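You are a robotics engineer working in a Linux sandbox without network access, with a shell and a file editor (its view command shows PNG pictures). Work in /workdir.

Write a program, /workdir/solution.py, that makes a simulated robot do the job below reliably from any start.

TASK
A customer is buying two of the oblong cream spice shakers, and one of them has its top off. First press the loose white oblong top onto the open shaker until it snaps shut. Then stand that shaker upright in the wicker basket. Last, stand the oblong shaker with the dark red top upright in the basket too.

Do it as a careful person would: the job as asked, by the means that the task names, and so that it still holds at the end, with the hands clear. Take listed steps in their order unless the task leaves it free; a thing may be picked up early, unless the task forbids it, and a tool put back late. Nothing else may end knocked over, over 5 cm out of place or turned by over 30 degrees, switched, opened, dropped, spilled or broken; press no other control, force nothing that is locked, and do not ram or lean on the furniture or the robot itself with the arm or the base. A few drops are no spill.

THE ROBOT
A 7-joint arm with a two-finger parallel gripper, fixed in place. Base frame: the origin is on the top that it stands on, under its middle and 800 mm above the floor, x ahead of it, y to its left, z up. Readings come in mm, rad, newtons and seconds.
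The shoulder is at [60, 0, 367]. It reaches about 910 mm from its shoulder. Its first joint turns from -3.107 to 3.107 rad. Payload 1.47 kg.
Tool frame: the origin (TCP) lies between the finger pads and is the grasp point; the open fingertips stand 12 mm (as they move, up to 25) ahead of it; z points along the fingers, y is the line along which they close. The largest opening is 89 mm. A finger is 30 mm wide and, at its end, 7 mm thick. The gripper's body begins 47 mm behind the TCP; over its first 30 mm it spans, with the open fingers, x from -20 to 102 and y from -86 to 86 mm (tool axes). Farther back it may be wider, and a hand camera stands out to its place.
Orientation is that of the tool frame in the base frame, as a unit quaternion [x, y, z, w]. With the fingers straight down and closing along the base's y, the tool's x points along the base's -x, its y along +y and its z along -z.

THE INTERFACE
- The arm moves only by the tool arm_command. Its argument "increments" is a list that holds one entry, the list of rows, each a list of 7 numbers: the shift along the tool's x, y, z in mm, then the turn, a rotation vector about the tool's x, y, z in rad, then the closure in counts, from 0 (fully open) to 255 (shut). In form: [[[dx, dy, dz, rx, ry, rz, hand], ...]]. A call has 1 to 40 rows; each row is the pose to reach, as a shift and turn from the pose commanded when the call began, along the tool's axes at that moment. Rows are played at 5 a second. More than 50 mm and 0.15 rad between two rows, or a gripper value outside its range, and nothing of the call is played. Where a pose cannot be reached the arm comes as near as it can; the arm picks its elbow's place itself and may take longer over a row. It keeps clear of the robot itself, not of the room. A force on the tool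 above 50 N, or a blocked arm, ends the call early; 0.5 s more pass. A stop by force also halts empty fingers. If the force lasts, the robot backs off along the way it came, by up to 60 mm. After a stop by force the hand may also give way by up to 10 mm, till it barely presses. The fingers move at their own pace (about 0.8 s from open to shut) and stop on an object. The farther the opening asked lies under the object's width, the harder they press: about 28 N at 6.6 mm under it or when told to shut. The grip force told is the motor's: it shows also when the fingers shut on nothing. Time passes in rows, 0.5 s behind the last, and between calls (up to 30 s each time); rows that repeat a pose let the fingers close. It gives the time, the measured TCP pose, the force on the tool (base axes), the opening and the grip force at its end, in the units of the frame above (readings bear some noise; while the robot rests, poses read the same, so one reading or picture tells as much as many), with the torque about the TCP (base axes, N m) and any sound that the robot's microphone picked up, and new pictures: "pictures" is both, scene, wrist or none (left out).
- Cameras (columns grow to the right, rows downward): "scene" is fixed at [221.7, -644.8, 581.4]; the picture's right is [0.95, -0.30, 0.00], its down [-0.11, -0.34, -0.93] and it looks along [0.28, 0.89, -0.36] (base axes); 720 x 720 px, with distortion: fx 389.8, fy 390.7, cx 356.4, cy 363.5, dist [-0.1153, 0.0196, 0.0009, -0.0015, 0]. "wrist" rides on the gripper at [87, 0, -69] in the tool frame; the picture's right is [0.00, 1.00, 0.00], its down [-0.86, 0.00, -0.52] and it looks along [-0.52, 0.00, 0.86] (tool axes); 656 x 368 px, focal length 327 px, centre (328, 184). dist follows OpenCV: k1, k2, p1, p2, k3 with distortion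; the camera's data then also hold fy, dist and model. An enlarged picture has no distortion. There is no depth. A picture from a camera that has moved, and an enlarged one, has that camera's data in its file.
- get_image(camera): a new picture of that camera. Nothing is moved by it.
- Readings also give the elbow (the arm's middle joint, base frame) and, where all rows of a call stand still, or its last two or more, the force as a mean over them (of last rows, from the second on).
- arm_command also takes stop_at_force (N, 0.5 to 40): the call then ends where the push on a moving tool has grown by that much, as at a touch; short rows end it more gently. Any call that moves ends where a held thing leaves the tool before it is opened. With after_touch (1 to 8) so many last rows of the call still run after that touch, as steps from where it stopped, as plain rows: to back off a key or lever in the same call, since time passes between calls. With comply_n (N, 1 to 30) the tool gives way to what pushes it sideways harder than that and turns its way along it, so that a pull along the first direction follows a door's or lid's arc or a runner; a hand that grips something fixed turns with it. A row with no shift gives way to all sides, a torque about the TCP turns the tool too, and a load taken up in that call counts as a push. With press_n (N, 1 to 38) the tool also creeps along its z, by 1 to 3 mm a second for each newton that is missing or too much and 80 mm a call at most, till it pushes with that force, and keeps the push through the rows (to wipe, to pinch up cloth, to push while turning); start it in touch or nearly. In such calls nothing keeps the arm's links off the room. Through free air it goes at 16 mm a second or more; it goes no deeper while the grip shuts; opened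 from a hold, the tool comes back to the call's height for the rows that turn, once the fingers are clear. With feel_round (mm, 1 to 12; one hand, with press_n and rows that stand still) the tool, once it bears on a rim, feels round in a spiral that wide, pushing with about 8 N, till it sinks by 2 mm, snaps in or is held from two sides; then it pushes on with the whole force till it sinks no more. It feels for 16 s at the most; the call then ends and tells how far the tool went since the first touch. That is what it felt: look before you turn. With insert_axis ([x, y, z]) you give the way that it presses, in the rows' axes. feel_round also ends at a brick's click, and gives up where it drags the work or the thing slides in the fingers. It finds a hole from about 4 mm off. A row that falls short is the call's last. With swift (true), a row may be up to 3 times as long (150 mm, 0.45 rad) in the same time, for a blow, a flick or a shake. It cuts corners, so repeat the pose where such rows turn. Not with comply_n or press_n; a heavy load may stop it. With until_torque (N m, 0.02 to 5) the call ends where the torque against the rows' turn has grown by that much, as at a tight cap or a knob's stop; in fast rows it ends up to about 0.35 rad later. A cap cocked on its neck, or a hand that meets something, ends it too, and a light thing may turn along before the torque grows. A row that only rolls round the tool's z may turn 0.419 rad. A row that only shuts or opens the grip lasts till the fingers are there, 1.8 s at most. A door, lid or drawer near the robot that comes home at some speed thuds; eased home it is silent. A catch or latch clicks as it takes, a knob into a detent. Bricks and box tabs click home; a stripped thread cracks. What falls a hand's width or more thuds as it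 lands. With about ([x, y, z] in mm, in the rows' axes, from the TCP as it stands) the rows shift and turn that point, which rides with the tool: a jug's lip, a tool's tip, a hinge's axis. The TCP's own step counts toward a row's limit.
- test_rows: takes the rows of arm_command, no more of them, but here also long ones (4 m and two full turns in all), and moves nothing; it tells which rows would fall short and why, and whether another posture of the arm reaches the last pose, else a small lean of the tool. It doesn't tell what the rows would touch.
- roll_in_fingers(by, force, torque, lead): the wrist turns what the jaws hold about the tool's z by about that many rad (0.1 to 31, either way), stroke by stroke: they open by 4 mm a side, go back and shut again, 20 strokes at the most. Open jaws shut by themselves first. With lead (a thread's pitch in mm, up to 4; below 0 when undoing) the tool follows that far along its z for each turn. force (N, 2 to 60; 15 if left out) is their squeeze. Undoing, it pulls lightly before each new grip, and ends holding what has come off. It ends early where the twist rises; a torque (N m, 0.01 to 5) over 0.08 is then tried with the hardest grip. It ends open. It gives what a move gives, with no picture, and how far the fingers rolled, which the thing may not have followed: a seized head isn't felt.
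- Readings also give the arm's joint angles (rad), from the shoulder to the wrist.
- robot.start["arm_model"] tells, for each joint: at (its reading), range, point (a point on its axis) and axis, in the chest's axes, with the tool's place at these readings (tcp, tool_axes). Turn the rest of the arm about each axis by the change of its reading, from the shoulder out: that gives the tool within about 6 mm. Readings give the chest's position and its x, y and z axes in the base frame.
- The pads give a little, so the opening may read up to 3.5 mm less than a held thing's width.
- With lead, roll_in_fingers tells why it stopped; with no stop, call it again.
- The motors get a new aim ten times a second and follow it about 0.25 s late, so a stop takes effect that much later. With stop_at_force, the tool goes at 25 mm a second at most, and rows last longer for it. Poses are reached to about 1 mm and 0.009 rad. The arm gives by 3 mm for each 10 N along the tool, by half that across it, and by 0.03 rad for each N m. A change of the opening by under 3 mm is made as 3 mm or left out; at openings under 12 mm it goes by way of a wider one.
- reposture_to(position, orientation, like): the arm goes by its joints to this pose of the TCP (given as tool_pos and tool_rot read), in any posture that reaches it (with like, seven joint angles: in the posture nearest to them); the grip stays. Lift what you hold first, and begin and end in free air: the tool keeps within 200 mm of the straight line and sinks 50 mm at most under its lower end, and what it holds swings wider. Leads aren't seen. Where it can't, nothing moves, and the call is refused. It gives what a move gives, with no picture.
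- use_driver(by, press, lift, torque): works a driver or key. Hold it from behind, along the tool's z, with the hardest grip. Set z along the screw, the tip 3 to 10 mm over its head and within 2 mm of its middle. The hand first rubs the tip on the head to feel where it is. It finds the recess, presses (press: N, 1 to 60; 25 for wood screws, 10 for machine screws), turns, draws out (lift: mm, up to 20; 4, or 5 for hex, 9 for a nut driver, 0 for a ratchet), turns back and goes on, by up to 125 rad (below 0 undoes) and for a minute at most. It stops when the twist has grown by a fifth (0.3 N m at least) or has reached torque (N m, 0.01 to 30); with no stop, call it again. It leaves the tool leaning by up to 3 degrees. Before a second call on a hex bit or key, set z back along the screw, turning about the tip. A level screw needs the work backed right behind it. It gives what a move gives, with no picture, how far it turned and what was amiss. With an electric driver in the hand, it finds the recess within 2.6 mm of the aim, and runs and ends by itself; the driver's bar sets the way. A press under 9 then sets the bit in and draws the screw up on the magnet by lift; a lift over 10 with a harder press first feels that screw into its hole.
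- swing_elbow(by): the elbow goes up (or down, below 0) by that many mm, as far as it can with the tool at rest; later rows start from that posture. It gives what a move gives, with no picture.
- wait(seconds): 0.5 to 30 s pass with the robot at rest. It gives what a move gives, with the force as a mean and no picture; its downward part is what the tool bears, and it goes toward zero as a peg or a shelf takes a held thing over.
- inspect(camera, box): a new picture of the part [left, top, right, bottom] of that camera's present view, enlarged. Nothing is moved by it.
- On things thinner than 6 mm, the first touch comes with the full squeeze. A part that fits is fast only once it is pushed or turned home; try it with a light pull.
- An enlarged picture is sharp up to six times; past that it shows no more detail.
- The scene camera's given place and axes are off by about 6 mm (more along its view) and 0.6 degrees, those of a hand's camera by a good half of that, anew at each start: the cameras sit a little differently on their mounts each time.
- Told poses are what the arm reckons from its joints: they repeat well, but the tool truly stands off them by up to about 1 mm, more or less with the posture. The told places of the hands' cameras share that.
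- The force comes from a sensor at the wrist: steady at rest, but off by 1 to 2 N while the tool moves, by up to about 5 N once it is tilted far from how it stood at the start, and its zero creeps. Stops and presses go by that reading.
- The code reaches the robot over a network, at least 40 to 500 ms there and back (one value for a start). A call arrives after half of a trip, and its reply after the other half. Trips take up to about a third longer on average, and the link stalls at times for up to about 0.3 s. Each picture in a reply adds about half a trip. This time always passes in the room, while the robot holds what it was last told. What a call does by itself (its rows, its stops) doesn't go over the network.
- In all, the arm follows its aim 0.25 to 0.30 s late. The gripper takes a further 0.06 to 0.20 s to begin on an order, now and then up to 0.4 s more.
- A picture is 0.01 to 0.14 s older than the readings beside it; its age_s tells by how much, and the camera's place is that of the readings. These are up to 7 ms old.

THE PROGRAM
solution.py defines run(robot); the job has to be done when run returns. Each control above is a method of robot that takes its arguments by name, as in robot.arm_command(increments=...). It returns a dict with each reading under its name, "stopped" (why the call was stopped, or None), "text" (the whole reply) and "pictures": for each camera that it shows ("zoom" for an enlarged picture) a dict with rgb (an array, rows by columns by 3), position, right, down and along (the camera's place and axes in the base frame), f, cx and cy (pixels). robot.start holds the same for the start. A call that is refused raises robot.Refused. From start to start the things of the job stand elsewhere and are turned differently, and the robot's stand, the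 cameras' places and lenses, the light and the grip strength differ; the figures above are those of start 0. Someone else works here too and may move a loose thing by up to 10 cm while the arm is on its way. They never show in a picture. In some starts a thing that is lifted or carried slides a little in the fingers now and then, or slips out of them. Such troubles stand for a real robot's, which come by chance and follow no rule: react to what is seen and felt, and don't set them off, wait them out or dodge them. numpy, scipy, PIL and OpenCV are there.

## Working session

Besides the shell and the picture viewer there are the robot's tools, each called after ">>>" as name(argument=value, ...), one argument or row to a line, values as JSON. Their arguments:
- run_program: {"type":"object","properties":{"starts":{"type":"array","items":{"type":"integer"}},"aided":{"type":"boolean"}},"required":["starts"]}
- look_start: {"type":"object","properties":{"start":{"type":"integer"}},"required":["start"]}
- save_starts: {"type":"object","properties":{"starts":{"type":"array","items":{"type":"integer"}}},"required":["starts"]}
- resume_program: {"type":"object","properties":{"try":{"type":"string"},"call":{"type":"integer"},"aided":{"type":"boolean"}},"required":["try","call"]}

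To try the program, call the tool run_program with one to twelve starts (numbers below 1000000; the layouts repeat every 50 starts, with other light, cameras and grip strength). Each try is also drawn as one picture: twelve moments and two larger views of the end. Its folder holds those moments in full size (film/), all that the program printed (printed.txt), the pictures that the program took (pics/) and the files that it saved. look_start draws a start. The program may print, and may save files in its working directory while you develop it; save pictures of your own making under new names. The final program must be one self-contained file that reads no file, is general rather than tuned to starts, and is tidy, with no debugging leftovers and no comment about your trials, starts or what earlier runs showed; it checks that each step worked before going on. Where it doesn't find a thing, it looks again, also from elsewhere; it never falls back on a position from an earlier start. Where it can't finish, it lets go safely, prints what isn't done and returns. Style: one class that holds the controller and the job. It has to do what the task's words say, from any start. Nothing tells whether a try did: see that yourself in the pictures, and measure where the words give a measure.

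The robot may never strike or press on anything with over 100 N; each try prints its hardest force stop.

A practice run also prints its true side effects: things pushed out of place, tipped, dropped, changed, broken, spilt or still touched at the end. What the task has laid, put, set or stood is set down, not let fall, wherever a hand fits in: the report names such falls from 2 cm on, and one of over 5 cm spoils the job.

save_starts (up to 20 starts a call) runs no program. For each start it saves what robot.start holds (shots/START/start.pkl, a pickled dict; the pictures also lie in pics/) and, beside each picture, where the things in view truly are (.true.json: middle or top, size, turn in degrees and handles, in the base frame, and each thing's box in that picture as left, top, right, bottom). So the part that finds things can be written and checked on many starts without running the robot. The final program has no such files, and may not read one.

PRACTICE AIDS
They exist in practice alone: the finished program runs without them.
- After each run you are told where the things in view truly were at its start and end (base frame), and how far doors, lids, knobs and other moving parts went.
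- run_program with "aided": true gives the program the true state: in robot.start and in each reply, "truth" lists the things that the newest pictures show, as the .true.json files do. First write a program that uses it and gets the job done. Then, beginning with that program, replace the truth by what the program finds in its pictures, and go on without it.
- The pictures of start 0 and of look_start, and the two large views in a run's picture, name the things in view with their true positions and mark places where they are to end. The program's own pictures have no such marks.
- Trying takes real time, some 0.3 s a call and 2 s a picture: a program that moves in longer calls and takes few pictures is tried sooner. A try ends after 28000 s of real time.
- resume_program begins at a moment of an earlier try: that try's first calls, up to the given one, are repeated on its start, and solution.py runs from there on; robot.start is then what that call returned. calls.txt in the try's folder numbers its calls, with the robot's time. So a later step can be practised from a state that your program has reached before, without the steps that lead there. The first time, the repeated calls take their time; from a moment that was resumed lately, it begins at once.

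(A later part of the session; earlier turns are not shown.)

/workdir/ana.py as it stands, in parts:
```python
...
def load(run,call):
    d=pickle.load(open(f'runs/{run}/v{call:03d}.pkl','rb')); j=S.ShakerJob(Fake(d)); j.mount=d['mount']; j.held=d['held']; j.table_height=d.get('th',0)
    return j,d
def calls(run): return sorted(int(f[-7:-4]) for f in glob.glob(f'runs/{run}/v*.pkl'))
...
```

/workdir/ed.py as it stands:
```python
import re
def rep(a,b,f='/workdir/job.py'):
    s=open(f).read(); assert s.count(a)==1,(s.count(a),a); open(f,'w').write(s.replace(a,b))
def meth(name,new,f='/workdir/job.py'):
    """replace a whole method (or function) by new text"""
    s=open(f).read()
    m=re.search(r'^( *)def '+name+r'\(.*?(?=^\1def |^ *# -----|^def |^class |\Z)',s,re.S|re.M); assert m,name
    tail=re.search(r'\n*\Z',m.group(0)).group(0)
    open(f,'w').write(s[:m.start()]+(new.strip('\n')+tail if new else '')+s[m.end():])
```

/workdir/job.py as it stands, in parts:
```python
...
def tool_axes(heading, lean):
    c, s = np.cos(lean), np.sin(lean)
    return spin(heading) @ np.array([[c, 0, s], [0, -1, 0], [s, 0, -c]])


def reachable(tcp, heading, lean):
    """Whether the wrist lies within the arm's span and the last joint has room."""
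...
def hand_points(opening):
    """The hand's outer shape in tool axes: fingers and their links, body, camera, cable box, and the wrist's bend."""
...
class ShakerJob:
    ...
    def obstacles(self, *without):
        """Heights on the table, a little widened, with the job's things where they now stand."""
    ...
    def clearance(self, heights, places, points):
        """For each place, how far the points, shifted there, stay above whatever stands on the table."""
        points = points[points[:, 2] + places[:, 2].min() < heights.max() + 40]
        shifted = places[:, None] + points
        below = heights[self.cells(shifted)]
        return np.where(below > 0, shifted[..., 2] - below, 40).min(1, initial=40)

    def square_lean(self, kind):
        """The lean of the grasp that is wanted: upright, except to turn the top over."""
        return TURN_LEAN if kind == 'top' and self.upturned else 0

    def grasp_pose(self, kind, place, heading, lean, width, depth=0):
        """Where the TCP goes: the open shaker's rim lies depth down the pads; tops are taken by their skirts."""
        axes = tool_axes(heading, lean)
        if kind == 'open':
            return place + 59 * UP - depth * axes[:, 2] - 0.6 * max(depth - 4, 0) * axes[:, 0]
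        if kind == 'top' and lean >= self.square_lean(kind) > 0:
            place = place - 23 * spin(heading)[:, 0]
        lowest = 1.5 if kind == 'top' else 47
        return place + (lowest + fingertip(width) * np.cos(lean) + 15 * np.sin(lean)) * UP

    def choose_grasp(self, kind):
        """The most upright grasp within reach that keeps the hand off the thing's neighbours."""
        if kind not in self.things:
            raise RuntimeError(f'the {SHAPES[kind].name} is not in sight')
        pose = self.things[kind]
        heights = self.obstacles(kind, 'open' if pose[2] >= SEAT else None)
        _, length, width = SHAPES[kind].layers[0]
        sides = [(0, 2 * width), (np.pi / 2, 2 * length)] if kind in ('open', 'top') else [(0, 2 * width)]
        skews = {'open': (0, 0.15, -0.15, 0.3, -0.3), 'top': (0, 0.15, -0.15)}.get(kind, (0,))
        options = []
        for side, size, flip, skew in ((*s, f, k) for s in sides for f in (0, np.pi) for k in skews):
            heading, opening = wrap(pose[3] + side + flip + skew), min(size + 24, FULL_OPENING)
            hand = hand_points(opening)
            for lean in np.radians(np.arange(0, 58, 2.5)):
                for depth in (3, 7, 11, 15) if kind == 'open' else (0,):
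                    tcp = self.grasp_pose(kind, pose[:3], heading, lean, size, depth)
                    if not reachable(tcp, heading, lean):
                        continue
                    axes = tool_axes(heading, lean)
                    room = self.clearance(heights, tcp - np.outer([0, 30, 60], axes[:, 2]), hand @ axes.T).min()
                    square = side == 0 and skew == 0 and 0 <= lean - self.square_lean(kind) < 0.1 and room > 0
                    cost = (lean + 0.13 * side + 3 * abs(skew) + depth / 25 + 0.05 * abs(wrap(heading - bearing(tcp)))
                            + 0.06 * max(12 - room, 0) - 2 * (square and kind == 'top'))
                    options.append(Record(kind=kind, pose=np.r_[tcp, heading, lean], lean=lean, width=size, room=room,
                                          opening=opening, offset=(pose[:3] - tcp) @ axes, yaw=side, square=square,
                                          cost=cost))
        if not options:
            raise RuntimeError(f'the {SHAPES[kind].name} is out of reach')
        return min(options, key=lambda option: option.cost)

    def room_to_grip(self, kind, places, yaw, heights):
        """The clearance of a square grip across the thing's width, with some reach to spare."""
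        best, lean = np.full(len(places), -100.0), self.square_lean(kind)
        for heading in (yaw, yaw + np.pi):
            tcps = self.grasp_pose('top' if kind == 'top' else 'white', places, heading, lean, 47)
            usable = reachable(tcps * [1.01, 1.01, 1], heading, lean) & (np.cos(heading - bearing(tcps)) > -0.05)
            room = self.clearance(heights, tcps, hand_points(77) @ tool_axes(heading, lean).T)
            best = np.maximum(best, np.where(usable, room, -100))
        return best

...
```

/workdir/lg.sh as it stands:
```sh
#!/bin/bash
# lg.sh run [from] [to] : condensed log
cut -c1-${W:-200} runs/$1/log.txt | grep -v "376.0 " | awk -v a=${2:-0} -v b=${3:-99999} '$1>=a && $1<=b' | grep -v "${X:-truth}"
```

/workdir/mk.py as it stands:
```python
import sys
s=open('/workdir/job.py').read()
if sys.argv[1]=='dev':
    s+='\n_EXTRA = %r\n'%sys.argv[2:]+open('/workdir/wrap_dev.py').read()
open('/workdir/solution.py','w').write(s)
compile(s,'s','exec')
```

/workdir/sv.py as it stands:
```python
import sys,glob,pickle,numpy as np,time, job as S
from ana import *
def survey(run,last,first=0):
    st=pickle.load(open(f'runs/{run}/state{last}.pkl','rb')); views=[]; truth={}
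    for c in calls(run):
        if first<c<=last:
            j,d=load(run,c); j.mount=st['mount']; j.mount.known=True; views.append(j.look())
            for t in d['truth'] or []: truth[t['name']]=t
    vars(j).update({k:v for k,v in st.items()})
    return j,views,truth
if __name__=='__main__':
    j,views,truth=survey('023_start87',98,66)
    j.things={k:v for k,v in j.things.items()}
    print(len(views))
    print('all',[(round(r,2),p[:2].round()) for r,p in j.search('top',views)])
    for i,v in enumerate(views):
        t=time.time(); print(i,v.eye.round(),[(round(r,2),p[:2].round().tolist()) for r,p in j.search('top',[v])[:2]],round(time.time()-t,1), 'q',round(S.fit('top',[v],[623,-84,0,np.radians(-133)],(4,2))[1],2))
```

```bash
cd /workdir && W=200 ./lg.sh 024_start87 30 112 | cut -c1-190
```

```text
  33  344.5         fit top [662.8 -115.1 0.00 0.95] -> [662.6 -115.2 0.00 0.95] 54.2deg q=0.97
  34  346.2         *  {'stop_at_force': 6} tcp [663.3, -114.8, 23.4] F [0.5, 0.2, -0.3] w 88.7 
  34  346.2         feel_table
  35  348.3           *  {'stop_at_force': 3} tcp [664.1, -115.0, 12.6] F [0.2, -0.2, 0.6] w 88.7 stopped in row 8: the force on the tool changed by as much as was asked; the commanded pos
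  36  349.2          = feel_table True 
  36  349.2          table_height 0.39
  38  351.6        = pick {kind=top, pose=[662.9 -114.8 17.6 -0.63 0.00], lean=0.00, width=78, room=12.60, opening=89.00, offset=[-0.29 0.55 18.1], yaw=1.57, square=False, cost=0.23} 
  38  351.6       choose_site {kind=top, pose=[662.9 -114.8 17.6 -0.63 0.00], lean=0.00, width=78, room=12.60, opening=89.00, offset=[-0.29 0.55 18.1], yaw=1.57, square=False, cost=0.23}
  38  351.6        = choose_site {place=[676.2 -111.3 0.00], pose=[676.7 -111.0 18.1 5.76 0.00], cost=0.18, enclosed=False} 
  38  351.6       put_down {place=[676.2 -111.3 0.00], pose=[676.7 -111.0 18.1 5.76 0.00], cost=0.18, enclosed=False}
  38  351.6         travel [676.7 -111.0 32.1 5.76 0.00]
  41  356.8         *  {'stop_at_force': 3} tcp [677.2, -110.7, 18.9] F [0.3, 0.3, 0.2] w 77.9 stopped in row 10: the force on the tool changed by as much as was asked; the commanded po
  44  360.9       locate top
  44  360.9         travel [638.2 -104.4 160.9 -0.18 0.55]
  47  365.2         fit top [676.2 -111.3 0.00 1.05] -> [677.1 -110.7 0.00 1.05] 60.3deg q=0.98
  47  365.2     pick top
  47  365.2       travel [677.1 -110.7 99.6 1.05 0.00]
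  50  370.7       fit top [677.1 -110.7 0.00 1.05] -> [677.2 -109.9 0.00 1.05] 60.1deg q=0.96
  53  374.4       fit top [677.2 -109.9 0.00 1.05] -> [677.3 -109.9 0.00 1.05] 60.2deg q=0.95
  54  376.3       *  {'stop_at_force': 6} tcp [677.0, -109.8, 30.7] F [0.6, 0.2, 0.0] w 70.7 
  54  376.3       feel_table
  55  378.6         *  {'stop_at_force': 3} tcp [677.5, -109.6, 18.6] F [0.2, 0.2, 0.7] w 70.7 stopped in row 9: the force on the tool changed by as much as was asked; the commanded pos
  56  379.5        = feel_table True 
  56  379.5        table_height 0.39
  58  382.0      = pick {kind=top, pose=[677.1 -110.7 24.6 1.05 0.00], lean=0.00, width=47.00, room=11.55, opening=71.00, offset=[0.15 0.19 24.6], yaw=0, square=True, cost=-1.91} 
  58  382.0   seat_top
  58  382.0     aim_top
  58  382.0       travel [640.3 -6.15 161.6 0.14 0.00]
  61  387.2       fit open [686.0 0.19 0.00 0.14] -> [686.2 -0.02 0.00 0.14] 8.0deg q=0.97
  61  387.2       fit top [640.4 -6.10 136.3 0.14] -> [640.2 -6.22 136.3 0.14] 8.0deg q=0.95
  61  387.2      = aim_top [686.4 0.11 76.6 0.14 0.00] 
  68  396.5     *  {'stop_at_force': 3} tcp [687.2, 0.2, 77.4] F [0.4, 0.1, 0.3] w 47.3 stopped in row 10: the force on the tool changed by as much as was asked; the commanded po
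  72  402.2   press_top
  72  402.2     travel [686.2 -0.02 150.0 0.14 0.00]
  75  404.9     fit white [686.2 -0.02 0.00 0.14] -> [685.7 0.47 0.00 0.15] 8.3deg q=0.90
  82  414.1     *  {'stop_at_force': 3} tcp [686.2, 0.4, 91.7] F [0.4, -0.3, 1.2] w 0.0 stopped in row 9: the force on the tool changed by as much as was asked; the commanded pos
  83  415.9     *  {'press_n': 14, 'comply_n': 2} tcp [688.6, 0.5, 91.3] F [-1.7, -0.3, 13.6] w 0.0 
  84  417.7     *  {'press_n': 22, 'comply_n': 2} tcp [688.4, 0.4, 90.4] F [-0.9, 0.4, 20.1] w 0.0  heard: snap
  85  419.4     *  {'press_n': 12, 'comply_n': 2} tcp [688.0, 0.3, 90.4] F [-0.3, -0.3, 14.0] w 0.0 
  86  421.0     *  {'press_n': 2, 'comply_n': 2} tcp [684.2, 0.6, 90.6] F [1.0, -0.3, 2.7] w 0.0 
  88  424.7 stand_in_basket white
  88  424.7   locate basket
  88  424.7     travel [472.8 -27.4 301.8 -0.07 0.42]
  91  429.2     fit basket [472.3 -27.4 0.00 -0.20] -> [473.8 -28.2 0.00 -0.23] -13.4deg q=0.76
  91  429.2   locate white
  91  429.2     travel [647.1 0.44 160.9 0.00 0.55]
  94  433.6     fit white [685.7 0.47 0.00 0.15] -> [684.4 0.46 0.00 0.14] 8.1deg q=0.96
  94  433.6   pick white
  94  433.6     travel [684.4 0.46 145.1 0.14 0.00]
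  97  437.2     fit white [684.4 0.46 0.00 0.14] -> [684.5 0.73 0.00 0.15] 8.5deg q=0.90
 100  441.4     fit white [684.5 0.73 0.00 0.15] -> [684.6 0.55 0.00 0.15] 8.4deg q=0.91
 101  443.3     *  {'stop_at_force': 6} tcp [683.9, 1.3, 70.2] F [0.2, -0.2, -0.2] w 70.7 
 107  449.1    = pick {kind=white, pose=[684.4 0.46 70.1 0.14 0.00], lean=0.00, width=47.00, room=40.00, opening=71.00, offset=[-0.49 0.59 70.2], yaw=0, square=True, cost=0.01} 
 107  449.1   site_in_basket
 107  449.1     travel [514.3 -37.3 172.2 1.34 0.00]
 110  454.5     fit basket [473.8 -28.2 0.00 -0.23] -> [473.9 -27.7 0.00 -0.24] -13.9deg q=0.73
 110  454.5    = site_in_basket {place=[514.7 -37.9 7.0], pose=[514.3 -37.3 77.2 1.34 0.00], enclosed=True} 
 110  454.5   put_down {place=[514.7 -37.9 7.0], pose=[514.3 -37.3 77.2 1.34 0.00], enclosed=True}
 111  458.6     *  {'stop_at_force': 4} tcp [514.3, -36.8, 91.7] F [0.4, -0.3, -0.3] w 47.3 
 112  461.1     *  {'stop_at_force': 3} tcp [514.6, -37.0, 77.9] F [0.2, 0.0, 0.4] w 47.3 stopped in row 10: the force on the tool changed by as much as was asked; the commanded po
```

>>> resume_program(
  try="runs/018_start64",
  call=172,
  aided=true,
)

```text
start 64: the program ran to its end; ended at 1414 s after 620 calls; force stops 0; side effects: none; picture: runs/025_start64/film.png
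truly, at the start (base frame, mm): paprika-labeled shaker middle [785.0, -119.0, 30.0], turned -70.0 degrees; wicker basket middle [500.0, 0.0, 41.0], turned 0.0 degrees; pepper-labeled shaker middle [270.0, 20.0, 30.0], turned -90.0 degrees
truly, at the end (base frame, mm): paprika-labeled shaker middle [539.0, 0.0, 37.0], turned -90.0 degrees; wicker basket middle [500.0, 0.0, 41.0], turned 0.0 degrees; pepper-labeled shaker middle [456.0, -2.0, 37.0], turned 91.0 degrees; pepper-labeled shaker flap middle [455.0, 22.0, 72.0], turned to -0.0 degrees (shut 0.0, open 120.0); pepper-labeled shaker top middle [456.0, -2.0, 66.0], turned 91.0 degrees; paprika-labeled shaker flap middle [539.0, 19.0, 72.0], turned to -0.0 degrees (shut 0.0, open 120.0); paprika-labeled shaker top middle [539.0, 0.0, 66.0], turned 91.0 degrees; coin middle [455.0, 160.0, 1.0], turned -20.0 degrees; coin middle [500.0, 160.0, 1.0], turned -90.0 degrees; sponge middle [360.0, 180.0, 16.0]; scale power switch middle [598.0, 164.0, 22.0], slid to 0.0 (shut 0.0, open 8.0); rubber stamp middle [460.0, 270.0, 39.0], turned 0.0 degrees; kitchen scale middle [665.0, 250.0, 9.0], turned 0.0 degrees; marker cap middle [449.0, 339.0, 10.0], turned 8.0 degrees; spray bottle middle [320.0, 350.0, 135.0], turned -80.0 degrees; spray bottle trigger middle [314.0, 386.0, 225.0], turned to -0.0 degrees (shut 0.0, open 20.0)
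truly, parts that move: pepper-labeled shaker flap turns from 0 (shut) to 120 (open) degrees: -0 at the start, -0 to -0 on the way, -0 at the end; spray bottle trigger turns from 0 (shut) to 20 (open) degrees: -0 at the start, -0 to -0 on the way, -0 at the end; paprika-labeled shaker flap turns from 0 (shut) to 120 (open) degrees: -0 at the start, -0 to 0.4 on the way, -0 at the end; salt-labeled shaker flap turns from 0 (shut) to 120 (open) degrees: -0 at the start, -0 to -0 on the way, -0 at the end; kitchen scale tare button slides from 0 (shut) to 2 (open) mm: -0 at the start, -0 to -0 on the way, -0 at the end; cash box key turns from 0 (shut) to 90 (open) degrees: 0 at the start, 0 to 0 on the way, 0 at the end; dial turns from 0 (shut) to 355 (open) degrees: 0 at the start, 0 to 0 on the way, 0 at the end; cash box lid turns from 0 (shut) to 105 (open) degrees: -0 at the start, -0 to -0 on the way, -0 at the end
Trouble: no square hold on the white top
Trouble: no square hold on the white top
Trouble: no square hold on the white top
Trouble: no square hold on the white top
Done.
calls 620 time 1414.2
```

```bash
cd /workdir; X=zzzz W=200 ./lg.sh 024_start87 0 33 | cut -c1-190 | tail -32; echo; ./lg.sh 025_start64 0 520 | grep -E "= pick|= choose_site|!! close|turn_top|survey|seat_top" | cut -c1-175 | head -60
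```

```text
   0    0.0 survey
   0    0.0   unwind 0.00
   2  293.9     * reposture_to  tcp [439.9, 0.1, 400.2] F [1.2, -0.3, -1.1] w 88.7 
   5  297.2     truth SH=[686.0, 0.0, 30.0] -172.0deg; BK=[476.0, -28.0, 41.0] 168.0deg; RED=[270.0, 20.0, 59.0] -90.0deg
   7  300.4     truth SH=[686.0, 0.0, 30.0] -172.0deg; BK=[476.0, -28.0, 41.0] 168.0deg; TOP=[663.0, -115.0, 8.0] -126.0deg
   9  303.1     truth SH=[686.0, 0.0, 30.0] -172.0deg; BK=[476.0, -28.0, 41.0] 168.0deg; TOP=[663.0, -115.0, 8.0] -126.0deg
  11  306.2     truth SH=[686.0, 0.0, 30.0] -172.0deg; BK=[476.0, -28.0, 41.0] 168.0deg; TOP=[663.0, -115.0, 8.0] -126.0deg
  13  309.1     truth SH=[686.0, 0.0, 30.0] -172.0deg; BK=[476.0, -28.0, 41.0] 168.0deg; TOP=[663.0, -115.0, 8.0] -126.0deg
  15  312.2     truth SH=[686.0, 0.0, 30.0] -172.0deg; BK=[476.0, -28.0, 41.0] 168.0deg; RED=[270.0, 20.0, 59.0] -90.0deg
  17  314.6     truth SH=[686.0, 0.0, 30.0] -172.0deg; BK=[476.0, -28.0, 41.0] 168.0deg; RED=[270.0, 20.0, 59.0] -90.0deg
  19  317.7     truth SH=[686.0, 0.0, 30.0] -172.0deg; BK=[476.0, -28.0, 41.0] 168.0deg
  21  320.5     truth SH=[686.0, 0.0, 30.0] -172.0deg; BK=[476.0, -28.0, 41.0] 168.0deg
  21  320.5  things {'basket': '[472.3 -27.4 0.00 -0.20]', 'red': '[269.6 20.1 0.00 1.57]', 'open': '[686.2 0.41 0.00 0.14]', 'top': '[662.8 -114.7 0.00 0.95]'} {shift=[3.40 2.00 -1.10], tur
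  21  320.5 close_shaker
  21  320.5   locate top
  21  320.5     travel [624.9 -107.4 160.9 -0.19 0.55]
  24  331.4       truth SH=[686.0, 0.0, 30.0] -172.0deg; BK=[476.0, -28.0, 41.0] 168.0deg; TOP=[663.0, -115.0, 8.0] -126.0deg; RED=[270.0, 20.0, 59.0] -90.0deg
  24  331.4     fit top [662.8 -114.7 0.00 0.95] -> [662.9 -114.8 0.00 0.94] 54.1deg q=0.99
  24  331.4   locate open
  24  331.4     travel [647.5 0.38 160.9 0.00 0.55]
  26  333.7       truth SH=[686.0, 0.0, 30.0] -172.0deg; BK=[476.0, -28.0, 41.0] 168.0deg; TOP=[663.0, -115.0, 8.0] -126.0deg; RED=[270.0, 20.0, 59.0] -90.0deg
  26  333.7     fit open [686.2 0.41 0.00 0.14] -> [686.0 0.19 0.00 0.14] 8.1deg q=0.99
  26  333.7   shaker_may_stay
  26  333.7    = shaker_may_stay True 
  26  333.7   take_top
  26  333.7     bring_near top
  26  333.7       pick top
  26  333.7         travel [662.9 -114.8 92.6 -0.63 0.00]
  29  340.4           truth SH=[686.0, 0.0, 30.0] -172.0deg; BK=[476.0, -28.0, 41.0] 168.0deg; TOP=[663.0, -115.0, 8.0] -126.0deg; RED=[270.0, 20.0, 59.0] -90.0deg
  29  340.4         fit top [662.9 -114.8 0.00 0.94] -> [662.8 -115.1 0.00 0.95] 54.2deg q=0.98
  33  344.5           truth SH=[686.0, 0.0, 30.0] -172.0deg; BK=[476.0, -28.0, 41.0] 168.0deg; TOP=[663.0, -115.0, 8.0] -126.0deg; RED=[270.0, 20.0, 59.0] -90.0deg
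  33  344.5         fit top [662.8 -115.1 0.00 0.95] -> [662.6 -115.2 0.00 0.95] 54.2deg q=0.97

   0    0.0 survey
  24  332.8   turn_top_over
  38  352.1          = pick {kind=top, pose=[832.4 21.9 21.8 0.41 0.35], lean=0.35, width=78, room=40.00, opening=89.00, offset=[-6.30 0.04 20.0], yaw=1.57, square=False, cost
  38  352.1          = choose_site {place=[813.0 121.0 0.00], pose=[812.2 121.5 21.0 5.76 0.35], cost=0.59, enclosed=False} 
  58  387.5          = pick {kind=top, pose=[814.4 121.2 28.9 1.05 0.48], lean=0.48, width=47.00, room=27.23, opening=71.00, offset=[-13.1 -0.07 25.9], yaw=0, square=False, co
  58  387.5          = choose_site {place=[813.0 121.0 0.00], pose=[812.9 120.7 29.0 1.05 0.48], cost=0.12, enclosed=False} cpu 1.1
  79  423.9          = pick {kind=top, pose=[813.5 120.8 28.7 1.04 0.44], lean=0.44, width=47.00, room=28.33, opening=71.00, offset=[-12.2 0.21 25.3], yaw=0, square=False, cos
  79  423.9          = choose_site {place=[813.0 121.0 0.00], pose=[813.0 121.4 28.1 1.05 0.44], cost=0.12, enclosed=False} cpu 1.0
 100  461.1        = pick {kind=top, pose=[813.4 121.3 28.9 1.05 0.48], lean=0.48, width=47.00, room=27.23, opening=71.00, offset=[-13.9 0.61 26.2], yaw=0, square=False, cost=
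 100  461.1   !! turn_top_over RuntimeError('no square hold on the white top')
 100  461.1 !! close_shaker RuntimeError('no square hold on the white top')
 100  461.1    = choose_site {place=[813.0 121.0 0.00], pose=[812.6 121.5 29.7 1.05 0.48], cost=0.12, enclosed=False} cpu 1.1
 108  475.7 survey
 130  521.8   turn_top_over
 143  542.4          = pick {kind=top, pose=[813.0 121.0 28.9 1.06 0.48], lean=0.48, width=47.00, room=33.23, opening=71.00, offset=[-13.5 -0.06 25.7], yaw=0, square=False, co
 143  542.4          = choose_site {place=[814.3 121.7 0.00], pose=[814.4 121.7 29.0 1.05 0.48], cost=0.12, enclosed=False} 
 164  578.8          = pick {kind=top, pose=[813.7 120.8 28.7 0.98 0.44], lean=0.44, width=47.00, room=34.33, opening=71.00, offset=[-11.5 1.06 25.5], yaw=0, square=False, cos
 164  578.8          = choose_site {place=[806.3 121.7 0.00], pose=[805.2 121.9 28.0 1.05 0.44], cost=0.68, enclosed=False} 
 187  618.3          = pick {kind=top, pose=[806.0 122.1 28.5 1.04 0.39], lean=0.39, width=47.00, room=10.62, opening=71.00, offset=[-11.3 0.15 26.1], yaw=0, square=False, cos
 187  618.3          = choose_site {place=[806.3 121.7 0.00], pose=[806.4 122.2 28.4 1.05 0.39], cost=0.40, enclosed=False} 
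 208  653.9        = pick {kind=top, pose=[807.0 122.2 28.5 1.04 0.39], lean=0.39, width=47.00, room=10.62, opening=71.00, offset=[-11.1 -0.00 26.2], yaw=0, square=False, cost
 208  653.9   !! turn_top_over RuntimeError('no square hold on the white top')
 208  653.9 !! close_shaker RuntimeError('no square hold on the white top')
 208  653.9    = choose_site {place=[806.3 121.7 0.00], pose=[806.4 121.8 28.4 1.05 0.39], cost=0.12, enclosed=False} 
 216  668.4 survey
 239  716.3   turn_top_over
 250  735.8          = pick {kind=top, pose=[807.0 121.9 28.5 1.05 0.39], lean=0.39, width=47.00, room=10.62, opening=71.00, offset=[-10.6 0.02 25.4], yaw=0, square=False, cos
 250  735.8          = choose_site {place=[805.8 120.9 0.00], pose=[805.8 121.0 27.5 1.05 0.39], cost=0.12, enclosed=False} 
 271  771.8          = pick {kind=top, pose=[806.0 121.7 28.5 1.04 0.39], lean=0.39, width=47.00, room=10.62, opening=71.00, offset=[-11.3 0.13 26.3], yaw=0, square=False, cos
 271  771.8          = choose_site {place=[805.8 120.9 0.00], pose=[805.9 121.3 28.7 1.05 0.39], cost=0.12, enclosed=False} 
 292  808.2          = pick {kind=top, pose=[806.1 123.0 28.5 1.04 0.39], lean=0.39, width=47.00, room=10.62, opening=71.00, offset=[-11.2 -0.14 26.5], yaw=0, square=False, co
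 292  808.2          = choose_site {place=[805.8 120.9 0.00], pose=[806.0 121.0 28.7 1.05 0.39], cost=0.12, enclosed=False} 
 314  847.4        = pick {kind=top, pose=[806.9 121.6 28.5 1.04 0.39], lean=0.39, width=47.00, room=10.62, opening=71.00, offset=[-10.5 -0.29 26.2], yaw=0, square=False, cost
 314  847.4   !! turn_top_over RuntimeError('no square hold on the white top')
 314  847.4 !! close_shaker RuntimeError('no square hold on the white top')
 314  847.4    = choose_site {place=[805.8 120.9 0.00], pose=[805.9 120.5 28.2 1.05 0.39], cost=0.12, enclosed=False} 
 322  861.6 survey
 344  908.0   turn_top_over
 355  926.5          = pick {kind=top, pose=[806.8 121.4 28.5 1.05 0.39], lean=0.39, width=47.00, room=10.62, opening=71.00, offset=[-10.9 -0.20 26.3], yaw=0, square=False, co
 355  926.5          = choose_site {place=[806.0 121.1 0.00], pose=[806.2 121.1 28.5 1.05 0.39], cost=0.12, enclosed=False} 
 376  962.1          = pick {kind=top, pose=[806.5 122.5 28.5 1.04 0.39], lean=0.39, width=47.00, room=10.62, opening=71.00, offset=[-11.0 -0.09 26.3], yaw=0, square=False, co
 376  962.1          = choose_site {place=[806.0 121.1 0.00], pose=[806.1 121.2 28.5 1.05 0.39], cost=0.12, enclosed=False} 
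 399 1000.4          = pick {kind=top, pose=[806.9 121.3 28.5 1.04 0.39], lean=0.39, width=47.00, room=10.62, opening=71.00, offset=[-11.1 0.12 26.2], yaw=0, square=False, cos
 399 1000.4          = choose_site {place=[806.0 121.1 0.00], pose=[806.0 121.4 28.4 1.05 0.39], cost=0.12, enclosed=False} 
 420 1036.9        = pick {kind=top, pose=[807.0 121.8 28.5 1.05 0.39], lean=0.39, width=47.00, room=10.62, opening=71.00, offset=[-11.2 0.92 26.1], yaw=0, square=False, cost=
 420 1036.9   !! turn_top_over RuntimeError('no square hold on the white top')
 420 1036.9 !! close_shaker RuntimeError('no square hold on the white top')
 420 1036.9    = choose_site {place=[806.0 121.1 0.00], pose=[805.4 121.9 28.4 1.05 0.39], cost=0.12, enclosed=False} 
 428 1051.1 survey
 451 1098.8   turn_top_over
 462 1117.1          = pick {kind=top, pose=[805.5 122.4 28.5 1.05 0.39], lean=0.39, width=47.00, room=10.62, opening=71.00, offset=[-10.8 -0.30 26.6], yaw=0, square=False, co
 462 1117.1          = choose_site {place=[821.6 1.54 0.00], pose=[821.2 1.48 28.7 5.50 0.39], cost=1.60, enclosed=False} 
 483 1155.3        = pick {kind=top, pose=[806.2 17.2 27.0 -0.78 0.96], lean=0.96, width=47.00, room=11.05, opening=71.00, offset=[-8.9 0.03 34.5], yaw=0, square=True, cost=-0
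 514 1215.1        = pick {kind=top, pose=[812.8 4.61 28.5 -0.95 0.39], lean=0.39, width=47.00, room=40.00, opening=71.00, offset=[-11.0 0.10 26.4], yaw=0, square=False, cost=
 514 1215.1        = choose_site {place=[757.6 33.5 0.00], pose=[757.7 33.6 28.6 5.24 0.39], cost=0.34, enclosed=False} 
```

```bash
cd /workdir && ls runs/025_start64/*.pkl | grep state; cat > t1.py <<'E'
from sv import *
import glob
f=sorted(glob.glob('runs/025_start64/state*.pkl'),key=lambda s:int(s.split('state')[1][:-4]))[1]
st=pickle.load(open(f,'rb')); j,d=load('025_start64',calls('025_start64')[0]); vars(j).update(st); j.upturned=True
p=j.things['top']; print(j.things); H=j.obstacles('top')
print(j.room_to_grip('top',p[None,:3],p[3],H))
for h in (p[3],p[3]+np.pi):
    ax=S.tool_axes(h,S.TURN_LEAN); t=j.grasp_pose('top',p[:3],h,S.TURN_LEAN,47)
    print(h,S.reachable(t,h,S.TURN_LEAN),j.clearance(H,t-np.outer([0,30,60],ax[:,2]),S.hand_points(71)@ax.T))
E
python3 t1.py
```

```text
runs/025_start64/state127.pkl
runs/025_start64/state21.pkl
runs/025_start64/state236.pkl
runs/025_start64/state341.pkl
runs/025_start64/state448.pkl
{'basket': array([ 4.96246845e+02, -1.35935355e+00,  0.00000000e+00,  1.44418207e-02]), 'red': array([269.45986653,  18.99154937,   0.        ,   1.57007079]), 'open': array([730.34032168, -84.02778046,   0.        ,   1.8700025 ]), 'top': array([813.78937954, 121.10412989,   0.        ,   1.06987847])}
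[15.56155884]
1.069878472209186 True [ 15.56155884 -13.09262804  -9.19230827]
4.21147112579898 False [-56.26038111 -39.05308802 -15.84579493]
```

```bash
cd /workdir && python3 - <<'E'
from ed import *
rep("""    def square_lean(self, kind):""","""    def way_in(self, heights, tcps, hand, heading, lean):
        \"\"\"For each TCP, the hand's clearance there and along its approach.\"\"\"
        axes, backs = tool_axes(heading, lean), (0, 30, 60) if lean else (0,)
        return np.min([self.clearance(heights, tcps - back * axes[:, 2], hand @ axes.T) for back in backs], 0)

    def square_lean(self, kind):""")
rep("""                    axes = tool_axes(heading, lean)
                    room = self.clearance(heights, tcp - np.outer([0, 30, 60], axes[:, 2]), hand @ axes.T).min()
""","""                    room = self.way_in(heights, tcp[None], hand, heading, lean)[0]
""")
rep("""                                          opening=opening, offset=(pose[:3] - tcp) @ axes, yaw=side, square=square,
                                          cost=cost))""","""                                          opening=opening, offset=(pose[:3] - tcp) @ tool_axes(heading, lean),
                                          yaw=side, square=square, cost=cost))""")
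rep("""            room = self.clearance(heights, tcps, hand_points(77) @ tool_axes(heading, lean).T)
""","""            room = self.way_in(heights, tcps, hand_points(77), heading, lean)
""")
E
python3 t1.py; python3 mk.py dev; W=200 ./lg.sh 025_start64 478 500 | cut -c1-190
```

```text
{'basket': array([ 4.96246845e+02, -1.35935355e+00,  0.00000000e+00,  1.44418207e-02]), 'red': array([269.45986653,  18.99154937,   0.        ,   1.57007079]), 'open': array([730.34032168, -84.02778046,   0.        ,   1.8700025 ]), 'top': array([813.78937954, 121.10412989,   0.        ,   1.06987847])}
[-13.09262804]
1.069878472209186 True [ 15.56155884 -13.09262804  -9.19230827]
4.21147112579898 False [-56.26038111 -39.05308802 -15.84579493]
 478 1147.3         fit top [823.5 0.51 0.00 -0.79] -> [823.2 0.70 0.00 -0.78] -44.9deg q=0.96
 479 1149.3         *  {'stop_at_force': 6} tcp [804.2, 19.8, 29.9] F [0.1, -0.2, -0.6] w 70.7 
 479 1149.3         feel_table
 480 1151.5           *  {'stop_at_force': 3} tcp [804.4, 20.5, 23.1] F [0.1, 0.1, 0.6] w 70.7 stopped in row 7: the force on the tool changed by as much as was asked; the commanded pos
 481 1152.5          = feel_table True 
 481 1152.5          table_height 0.35
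 483 1155.3        = pick {kind=top, pose=[806.2 17.2 27.0 -0.78 0.96], lean=0.96, width=47.00, room=11.05, opening=71.00, offset=[-8.9 0.03 34.5], yaw=0, square=True, cost=-0.94} 
 487 1168.1     *  {'stop_at_force': 3} tcp [816.5, 7.2, 53.5] F [0.2, 0.0, 0.9] w 46.1 
 491 1179.4     locate top
 491 1179.4       travel [784.9 0.49 160.9 0.00 0.55]
 494 1184.2       fit top [823.5 0.51 0.00 -0.79] -> [812.8 4.61 0.00 -0.95] -54.3deg q=0.98
 494 1184.2   locate open
 494 1184.2     travel [692.5 -78.0 160.9 -0.12 0.55]
 496 1188.0     fit open [730.9 -82.7 0.00 1.87] -> [730.7 -83.2 0.00 1.87] 107.3deg q=0.99
 496 1188.0   shaker_may_stay
 496 1188.0    = shaker_may_stay True 
 496 1188.0   take_top
 496 1188.0     bring_near top
 496 1188.0       pick top
 496 1188.0         travel [796.1 27.9 97.8 -0.95 0.39]
 499 1194.8         fit top [812.8 4.61 0.00 -0.95] -> [812.8 4.82 0.00 -0.95] -54.2deg q=0.97
```

>>> resume_program(
  try="runs/018_start64",
  call=172,
  aided=true,
)

```text
start 64: the program ran to its end; ended at 720 s after 233 calls; force stops 0; side effects: none; picture: runs/026_start64/film.png
truly, at the start (base frame, mm): paprika-labeled shaker middle [785.0, -119.0, 30.0], turned -70.0 degrees; wicker basket middle [500.0, 0.0, 41.0], turned 0.0 degrees; pepper-labeled shaker middle [270.0, 20.0, 30.0], turned -90.0 degrees
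truly, at the end (base frame, mm): paprika-labeled shaker middle [540.0, 0.0, 37.0], turned -89.0 degrees; wicker basket middle [500.0, 0.0, 41.0], turned 0.0 degrees; pepper-labeled shaker middle [456.0, 0.0, 37.0], turned 91.0 degrees; pepper-labeled shaker flap middle [456.0, 23.0, 72.0], turned to -0.0 degrees (shut 0.0, open 120.0); pepper-labeled shaker top middle [456.0, 0.0, 66.0], turned 91.0 degrees; paprika-labeled shaker flap middle [540.0, -18.0, 72.0], turned to -0.0 degrees (shut 0.0, open 120.0); paprika-labeled shaker top middle [540.0, 0.0, 66.0], turned -89.0 degrees; coin middle [455.0, 160.0, 1.0], turned -20.0 degrees; coin middle [500.0, 160.0, 1.0], turned -90.0 degrees; sponge middle [360.0, 180.0, 16.0]; scale power switch middle [598.0, 164.0, 22.0], slid to 0.0 (shut 0.0, open 8.0); rubber stamp middle [460.0, 270.0, 39.0], turned 0.0 degrees; kitchen scale middle [665.0, 250.0, 9.0], turned 0.0 degrees; marker cap middle [449.0, 339.0, 10.0], turned 8.0 degrees; spray bottle middle [320.0, 350.0, 135.0], turned -80.0 degrees; spray bottle trigger middle [314.0, 386.0, 225.0], turned to -0.0 degrees (shut 0.0, open 20.0)
truly, parts that move: paprika-labeled shaker flap turns from 0 (shut) to 120 (open) degrees: 0 at the start, 0 to 0 on the way, -0 at the end; salt-labeled shaker flap turns from 0 (shut) to 120 (open) degrees: -0 at the start, -0 to -0 on the way, -0 at the end; dial turns from 0 (shut) to 355 (open) degrees: 0 at the start, 0 to 0 on the way, 0 at the end; pepper-labeled shaker flap turns from 0 (shut) to 120 (open) degrees: -0 at the start, -0 to -0 on the way, -0 at the end; spray bottle trigger turns from 0 (shut) to 20 (open) degrees: -0 at the start, -0 to -0 on the way, -0 at the end; kitchen scale tare button slides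 from 0 (shut) to 2 (open) mm: -0 at the start, -0 to -0 on the way, -0 at the end; scale power switch slides from 0 (shut) to 8 (open) mm: 0 at the start, 0 to 0 on the way, 0 at the end; cash box key turns from 0 (shut) to 90 (open) degrees: 0 at the start, 0 to 0 on the way, 0 at the end
Trouble: the white top slipped out of the fingers
Done.
calls 233 time 719.4
```

```bash
cd /workdir && X=zzzz ./lg.sh 026_start64 20 190 | grep -E "= pick|= choose_site|!! |turn_top|survey|seat_top|\* .*(left|heard)|TOP" | sed 's/SH=.*TOP/TOP/' | cut -c1-160 | awk '!/truth/ || $0 !~ last {print} /truth/{match($0,/TOP=\[[0-9.]*/); last=substr($0,RSTART+5,RLENGTH-5)}' | head -50; X=zzzz ./lg.sh 026_start64 55 70 | cut -c1-180
```

```text
  24  331.5   turn_top_over
  34  347.5          = pick {kind=top, pose=[832.4 21.8 21.8 0.41 0.35], lean=0.35, width=78, room=40.00, opening=89.00, offset=[-7.5 0.30 20.3], yaw=1.57, squa
  34  347.5          = choose_site {place=[821.2 -7.5 0.00], pose=[821.2 -7.2 21.6 0.52 0.35], cost=1.38, enclosed=False} cpu 2.0
  44  364.9             truth TOP=[822.0, -7.0, 8.0] -60.0deg tilt180
  57  385.8        = pick {kind=top, pose=[810.7 12.4 27.0 -1.05 0.96], lean=0.96, width=47.00, room=11.70, opening=71.00, offset=[-8.9 -0.33 34.9], yaw=0, squa
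  68  415.1         truth TOP=[813.0, 13.0, 8.0] -51.0deg
  82  438.4        = pick {kind=top, pose=[813.1 12.8 28.3 -0.89 0.35], lean=0.35, width=47.00, room=40.00, opening=71.00, offset=[-9.3 0.20 26.1], yaw=0, squar
  82  438.4        = choose_site {place=[757.2 48.5 0.00], pose=[757.2 48.8 27.7 5.50 0.35], cost=0.35, enclosed=False} 
  92  457.4           truth TOP=[758.0, 48.0, 8.0] -42.0deg
 103  476.2      = pick {kind=top, pose=[758.7 47.8 24.6 -0.73 0.00], lean=0.00, width=47.00, room=40.00, opening=71.00, offset=[-0.07 -0.62 24.5], yaw=0, squar
 103  476.2   seat_top
 104  478.3         *   tcp [757.9, 46.8, 160.6] F [-0.3, 0.3, 0.2] w 34.7 stopped in row 6: the held thing left the tool; the commanded pose is now the measure
 104  478.3       !! travel RuntimeError('the white top slipped out of the fingers')
 104  478.3     !! aim_top RuntimeError('the white top slipped out of the fingers')
 104  478.3   !! seat_top RuntimeError('the white top slipped out of the fingers')
 104  478.3 !! close_shaker RuntimeError('the white top slipped out of the fingers')
 106  481.6 survey
 117  501.8     truth TOP=[741.0, 44.0, 8.0] -23.0deg
 141  550.4      = pick {kind=top, pose=[741.3 44.1 24.6 -0.40 0.00], lean=0.00, width=47.00, room=40.00, opening=71.00, offset=[0.07 -0.42 24.4], yaw=0, square
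 141  550.4   seat_top
 144  556.2         truth TOP=[717.0, -39.0, 145.0] -72.0deg
 158  576.8       truth TOP=[730.0, -83.0, 60.0] -72.0deg
 166  589.9     *  {'press_n': 14, 'comply_n': 2} tcp [732.9, -82.7, 90.3] F [-1.7, 0.3, 12.3] w 0.0  heard: snap
 173  604.1       truth TOP=[729.0, -84.0, 59.0] -72.0deg
 186  627.2    = pick {kind=white, pose=[729.6 -83.3 70.1 -1.26 0.00], lean=0.00, width=47.00, room=40.00, opening=71.00, offset=[0.10 -0.25 70.3], yaw=0, squar
 189  632.9       truth TOP=[540.0, 1.0, 159.0] -89.0deg tilt1; RED=[270.0, 20.0, 59.0] -90.0deg
  57  385.8        = pick {kind=top, pose=[810.7 12.4 27.0 -1.05 0.96], lean=0.96, width=47.00, room=11.70, opening=71.00, offset=[-8.9 -0.33 34.9], yaw=0, square=True, cost=-0.97}
  61  398.8     *  {'stop_at_force': 3} tcp [818.2, 0.7, 54.0] F [-1.3, 0.0, 1.2] w 46.1 
  65  410.1     locate top
  65  410.1       travel [784.3 -7.6 160.9 -0.01 0.55]
  68  415.1         truth SH=[731.0, -83.0, 30.0] -73.0deg; BK=[500.0, 0.0, 41.0] 0.0deg; TOP=[813.0, 13.0, 8.0] -51.0deg
  68  415.1       fit top [823.0 -8.0 0.00 2.10] -> [813.1 12.8 0.00 2.25] 129.1deg q=0.98
  68  415.1   locate open
  68  415.1     travel [692.5 -78.4 160.9 -0.12 0.55]
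  70  417.9       truth SH=[731.0, -83.0, 30.0] -73.0deg; BK=[500.0, 0.0, 41.0] 0.0deg; TOP=[813.0, 13.0, 8.0] -51.0deg; RED=[270.0, 20.0, 59.0] -90.0deg
  70  417.9     fit open [730.8 -83.2 0.00 1.87] -> [730.8 -83.1 0.00 1.87] 107.2deg q=0.99
  70  417.9   shaker_may_stay
  70  417.9    = shaker_may_stay True 
  70  417.9   take_top
  70  417.9     bring_near top
  70  417.9       pick top
  70  417.9         travel [797.0 32.7 98.8 -0.89 0.35]
```

```bash
cd /workdir && python3 mk.py dev && echo "SHAPES['top'].sure = 1.2" >> solution.py
```

```text
(no output)
```

>>> run_program(
  starts=[105],
  aided=true,
)

```text
start 105: the program ran to its end; ended at 508 s after 234 calls; force stops 0; side effects: none; picture: runs/027_start105/film.png
truly, at the start (base frame, mm): paprika-labeled shaker middle [836.0, 182.0, 30.0], turned 50.0 degrees; wicker basket middle [455.0, -14.0, 41.0], turned -9.0 degrees; pepper-labeled shaker middle [270.0, 20.0, 30.0], turned -90.0 degrees; pepper-labeled shaker flap middle [270.0, -4.0, 65.0], turned to -0.0 degrees (shut 0.0, open 120.0); pepper-labeled shaker top middle [270.0, 20.0, 59.0], turned -90.0 degrees
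truly, at the end (base frame, mm): paprika-labeled shaker middle [494.0, -18.0, 37.0], turned 85.0 degrees; wicker basket middle [455.0, -14.0, 41.0], turned -9.0 degrees; pepper-labeled shaker middle [410.0, -10.0, 37.0], turned -95.0 degrees; pepper-labeled shaker flap middle [408.0, -34.0, 72.0], turned to -0.0 degrees (shut 0.0, open 120.0); pepper-labeled shaker top middle [410.0, -10.0, 66.0], turned -95.0 degrees; paprika-labeled shaker flap middle [496.0, 0.0, 72.0], turned to -0.0 degrees (shut 0.0, open 120.0); paprika-labeled shaker top middle [494.0, -18.0, 66.0], turned 85.0 degrees; coin middle [455.0, 160.0, 1.0], turned -20.0 degrees; coin middle [500.0, 160.0, 1.0], turned -90.0 degrees; sponge middle [360.0, 180.0, 16.0]; rubber stamp middle [460.0, 270.0, 39.0], turned 0.0 degrees; kitchen scale tare button middle [720.0, 164.0, 19.0], slid to -0.0 (shut 0.0, open 2.0); kitchen scale middle [665.0, 250.0, 9.0], turned 0.0 degrees; spray bottle middle [320.0, 350.0, 135.0], turned -80.0 degrees; marker cap middle [449.0, 339.0, 10.0], turned 8.0 degrees; spray bottle trigger middle [314.0, 386.0, 225.0], turned to -0.0 degrees (shut 0.0, open 20.0)
truly, parts that move: pepper-labeled shaker flap turns from 0 (shut) to 120 (open) degrees: -0 at the start, -0 to -0 on the way, -0 at the end; scale power switch slides from 0 (shut) to 8 (open) mm: 0 at the start, 0 to 0 on the way, 0 at the end; spray bottle trigger turns from 0 (shut) to 20 (open) degrees: -0 at the start, -0 to -0 on the way, -0 at the end; paprika-labeled shaker flap turns from 0 (shut) to 120 (open) degrees: -0 at the start, -0 to -0 on the way, -0 at the end; salt-labeled shaker flap turns from 0 (shut) to 120 (open) degrees: -0 at the start, -0 to -0 on the way, -0 at the end; kitchen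 scale tare button slides from 0 (shut) to 2 (open) mm: -0 at the start, -0 to -0 on the way, -0 at the end; cash box key turns from 0 (shut) to 90 (open) degrees: 0 at the start, 0 to 0 on the way, 0 at the end; dial turns from 0 (shut) to 355 (open) degrees: 0 at the start, 0 to 0 on the way, 0 at the end
Trouble: the white top slipped out of the fingers
Done.
calls 234 time 507.3
```

```bash
cd /workdir && X=zzzz ./lg.sh 027_start105 0 190 | grep -E "things|fit top|= pick|= choose_site|!! close|turn_top|survey|seat_top|\* .*(left|heard)" | cut -c1-170 | head -50; python3 mk.py dev
```

```text
   0    0.0 survey
  21   39.3   fit top [450.3 29.5 7.0 2.97] -> [449.8 29.4 7.0 3.05] 174.6deg q=0.56
  21   39.3   fit top [416.3 27.5 7.0 0.52] -> [417.0 27.6 7.0 0.58] 33.3deg q=0.62
  21   39.3   fit top [398.3 7.5 7.0 1.05] -> [396.8 4.83 7.0 1.02] 58.5deg q=0.59
  21   39.3   fit top [488.3 23.5 7.0 2.97] -> [489.9 22.7 7.0 2.82] 161.8deg q=0.58
  21   39.3   fit top [554.3 117.5 0.00 2.97] -> [556.0 115.7 0.00 3.09] 177.2deg q=0.44
  21   39.3   fit top [842.3 21.5 0.00 1.57] -> [842.6 21.5 0.00 1.60] 91.9deg q=0.91
  21   39.3   fit top [448.3 -50.5 7.0 2.97] -> [450.0 -52.1 7.0 2.96] 169.6deg q=0.66
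  21   39.3   fit top [418.3 -48.5 7.0 2.79] -> [420.6 -48.6 7.0 2.75] 157.5deg q=0.55
  21   39.3   fit top [830.3 -128.5 0.00 0.00] -> [827.5 -126.7 0.00 0.00] 0.3deg q=0.44
  21   39.3   fit top [716.3 169.5 0.00 0.00] -> [711.7 174.0 0.00 0.01] 0.8deg q=0.49
  21   39.3   fit top [842.3 21.5 0.00 1.75] -> [841.0 20.8 0.00 1.60] 91.6deg q=0.93
  21   39.3   fit top [820.3 -128.5 0.00 0.00] -> [820.1 -127.8 0.00 0.00] 0.1deg q=0.49
  21   39.3   fit top [848.3 -128.5 0.00 0.00] -> [852.3 -127.6 0.00 0.01] 0.3deg q=0.47
  21   39.3   fit top [782.3 -128.5 0.00 0.00] -> [782.8 -127.7 0.00 0.01] 0.4deg q=0.44
  21   39.3   fit top [882.3 -128.5 0.00 0.00] -> [885.7 -127.3 0.00 0.00] 0.3deg q=0.47
  21   39.3   fit top [840.3 19.5 0.00 1.57] -> [840.5 20.2 0.00 1.56] 89.6deg q=0.99
  21   39.3   fit top [928.3 209.5 0.00 1.75] -> [928.9 208.0 0.00 1.71] 97.7deg q=0.77
  21   39.3   fit top [838.3 197.5 0.00 1.05] -> [837.4 196.6 0.00 0.96] 55.2deg q=0.78
  21   39.3   fit top [946.3 189.5 0.00 2.97] -> [944.9 190.7 0.00 3.08] 176.7deg q=0.55
  21   39.3   fit top [922.3 173.5 0.00 1.75] -> [922.5 175.0 0.00 1.72] 98.6deg q=0.62
  21   39.3   fit top [842.3 19.5 0.00 1.57] -> [840.4 20.4 0.00 1.57] 89.8deg q=0.92
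  21   39.3   fit top [858.3 203.5 0.00 0.87] -> [858.4 201.2 0.00 0.83] 47.7deg q=0.76
  21   39.3   fit top [428.3 35.5 7.0 0.17] -> [430.6 35.6 7.0 0.26] 15.0deg q=0.69
  21   39.3   fit top [392.3 1.50 7.0 1.57] -> [392.2 -1.44 7.0 1.33] 76.1deg q=0.63
  21   39.3   fit top [472.3 31.5 7.0 2.79] -> [468.8 32.4 7.0 2.79] 159.7deg q=0.64
  21   39.3   fit top [302.3 25.5 0.00 1.57] -> [304.1 23.0 0.00 1.57] 89.9deg q=0.57
  21   39.3   fit top [482.3 -58.5 7.0 0.00] -> [483.2 -57.3 7.0 0.04] 2.5deg q=0.56
  21   39.3   fit top [190.3 33.5 0.00 2.97] -> [184.7 33.5 0.00 3.00] 172.2deg q=0.54
  21   39.3   fit top [474.3 25.5 7.0 0.00] -> [472.0 25.8 7.0 0.01] 0.4deg q=0.61
  21   39.3   fit top [448.3 33.5 7.0 2.97] -> [448.6 32.7 7.0 3.09] 176.9deg q=0.62
  21   39.3   fit top [330.3 335.5 0.00 1.57] -> [327.4 338.7 0.00 1.59] 91.2deg q=0.57
  21   39.3   fit top [356.3 209.5 0.00 0.00] -> [357.2 211.8 0.00 0.05] 2.7deg q=0.63
  21   39.3   fit top [236.3 429.5 0.00 1.75] -> [238.1 431.4 0.00 1.65] 94.3deg q=0.57
  21   39.3   fit top [312.3 431.5 0.00 1.92] -> [313.2 424.5 0.00 1.88] 107.8deg q=0.52
  21   39.3   fit top [486.3 -50.5 7.0 0.00] -> [485.7 -50.5 7.0 -0.05] -2.7deg q=0.58
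  21   39.3   fit top [842.3 19.5 0.00 1.57] -> [842.0 19.2 0.00 1.54] 88.0deg q=0.83
  21   39.3   fit top [350.3 207.5 0.00 0.17] -> [352.4 206.5 0.00 0.15] 8.6deg q=0.59
  21   39.3   fit top [424.3 183.5 0.00 1.57] -> [423.6 185.0 0.00 1.65] 94.5deg q=0.52
  21   39.3   fit top [364.3 173.5 0.00 1.57] -> [365.1 172.8 0.00 1.40] 80.5deg q=0.44
  21   39.3   fit top [842.3 57.5 0.00 1.57] -> [841.7 58.2 0.00 1.59] 91.4deg q=0.42
  21   39.3   fit top [842.3 19.5 0.00 1.57] -> [840.1 20.8 0.00 1.56] 89.5deg q=0.98
  21   39.3   fit top [932.3 175.5 0.00 1.75] -> [934.1 173.1 0.00 1.72] 98.5deg q=0.76
  21   39.3   fit top [840.3 175.5 0.00 0.87] -> [842.5 178.1 0.00 0.90] 51.5deg q=0.68
  21   39.3   fit top [920.3 151.5 0.00 0.17] -> [922.4 153.3 0.00 0.15] 8.3deg q=0.53
  21   39.3   fit top [934.3 349.5 0.00 1.92] -> [936.2 351.5 0.00 1.88] 107.8deg q=0.31
  33   74.7   fit top [451.8 32.3 7.0 0.00] -> [449.4 33.3 7.0 -0.01] -0.7deg q=0.56
  33   74.7   fit top [485.8 -59.7 7.0 0.17] -> [482.5 -59.5 7.0 0.07] 4.2deg q=0.55
  33   74.7   fit top [417.8 28.3 7.0 0.52] -> [418.6 28.3 7.0 0.57] 32.5deg q=0.63
  33   74.7   fit top [401.8 4.31 7.0 1.40] -> [401.6 1.08 7.0 1.39] 79.6deg q=0.66
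```

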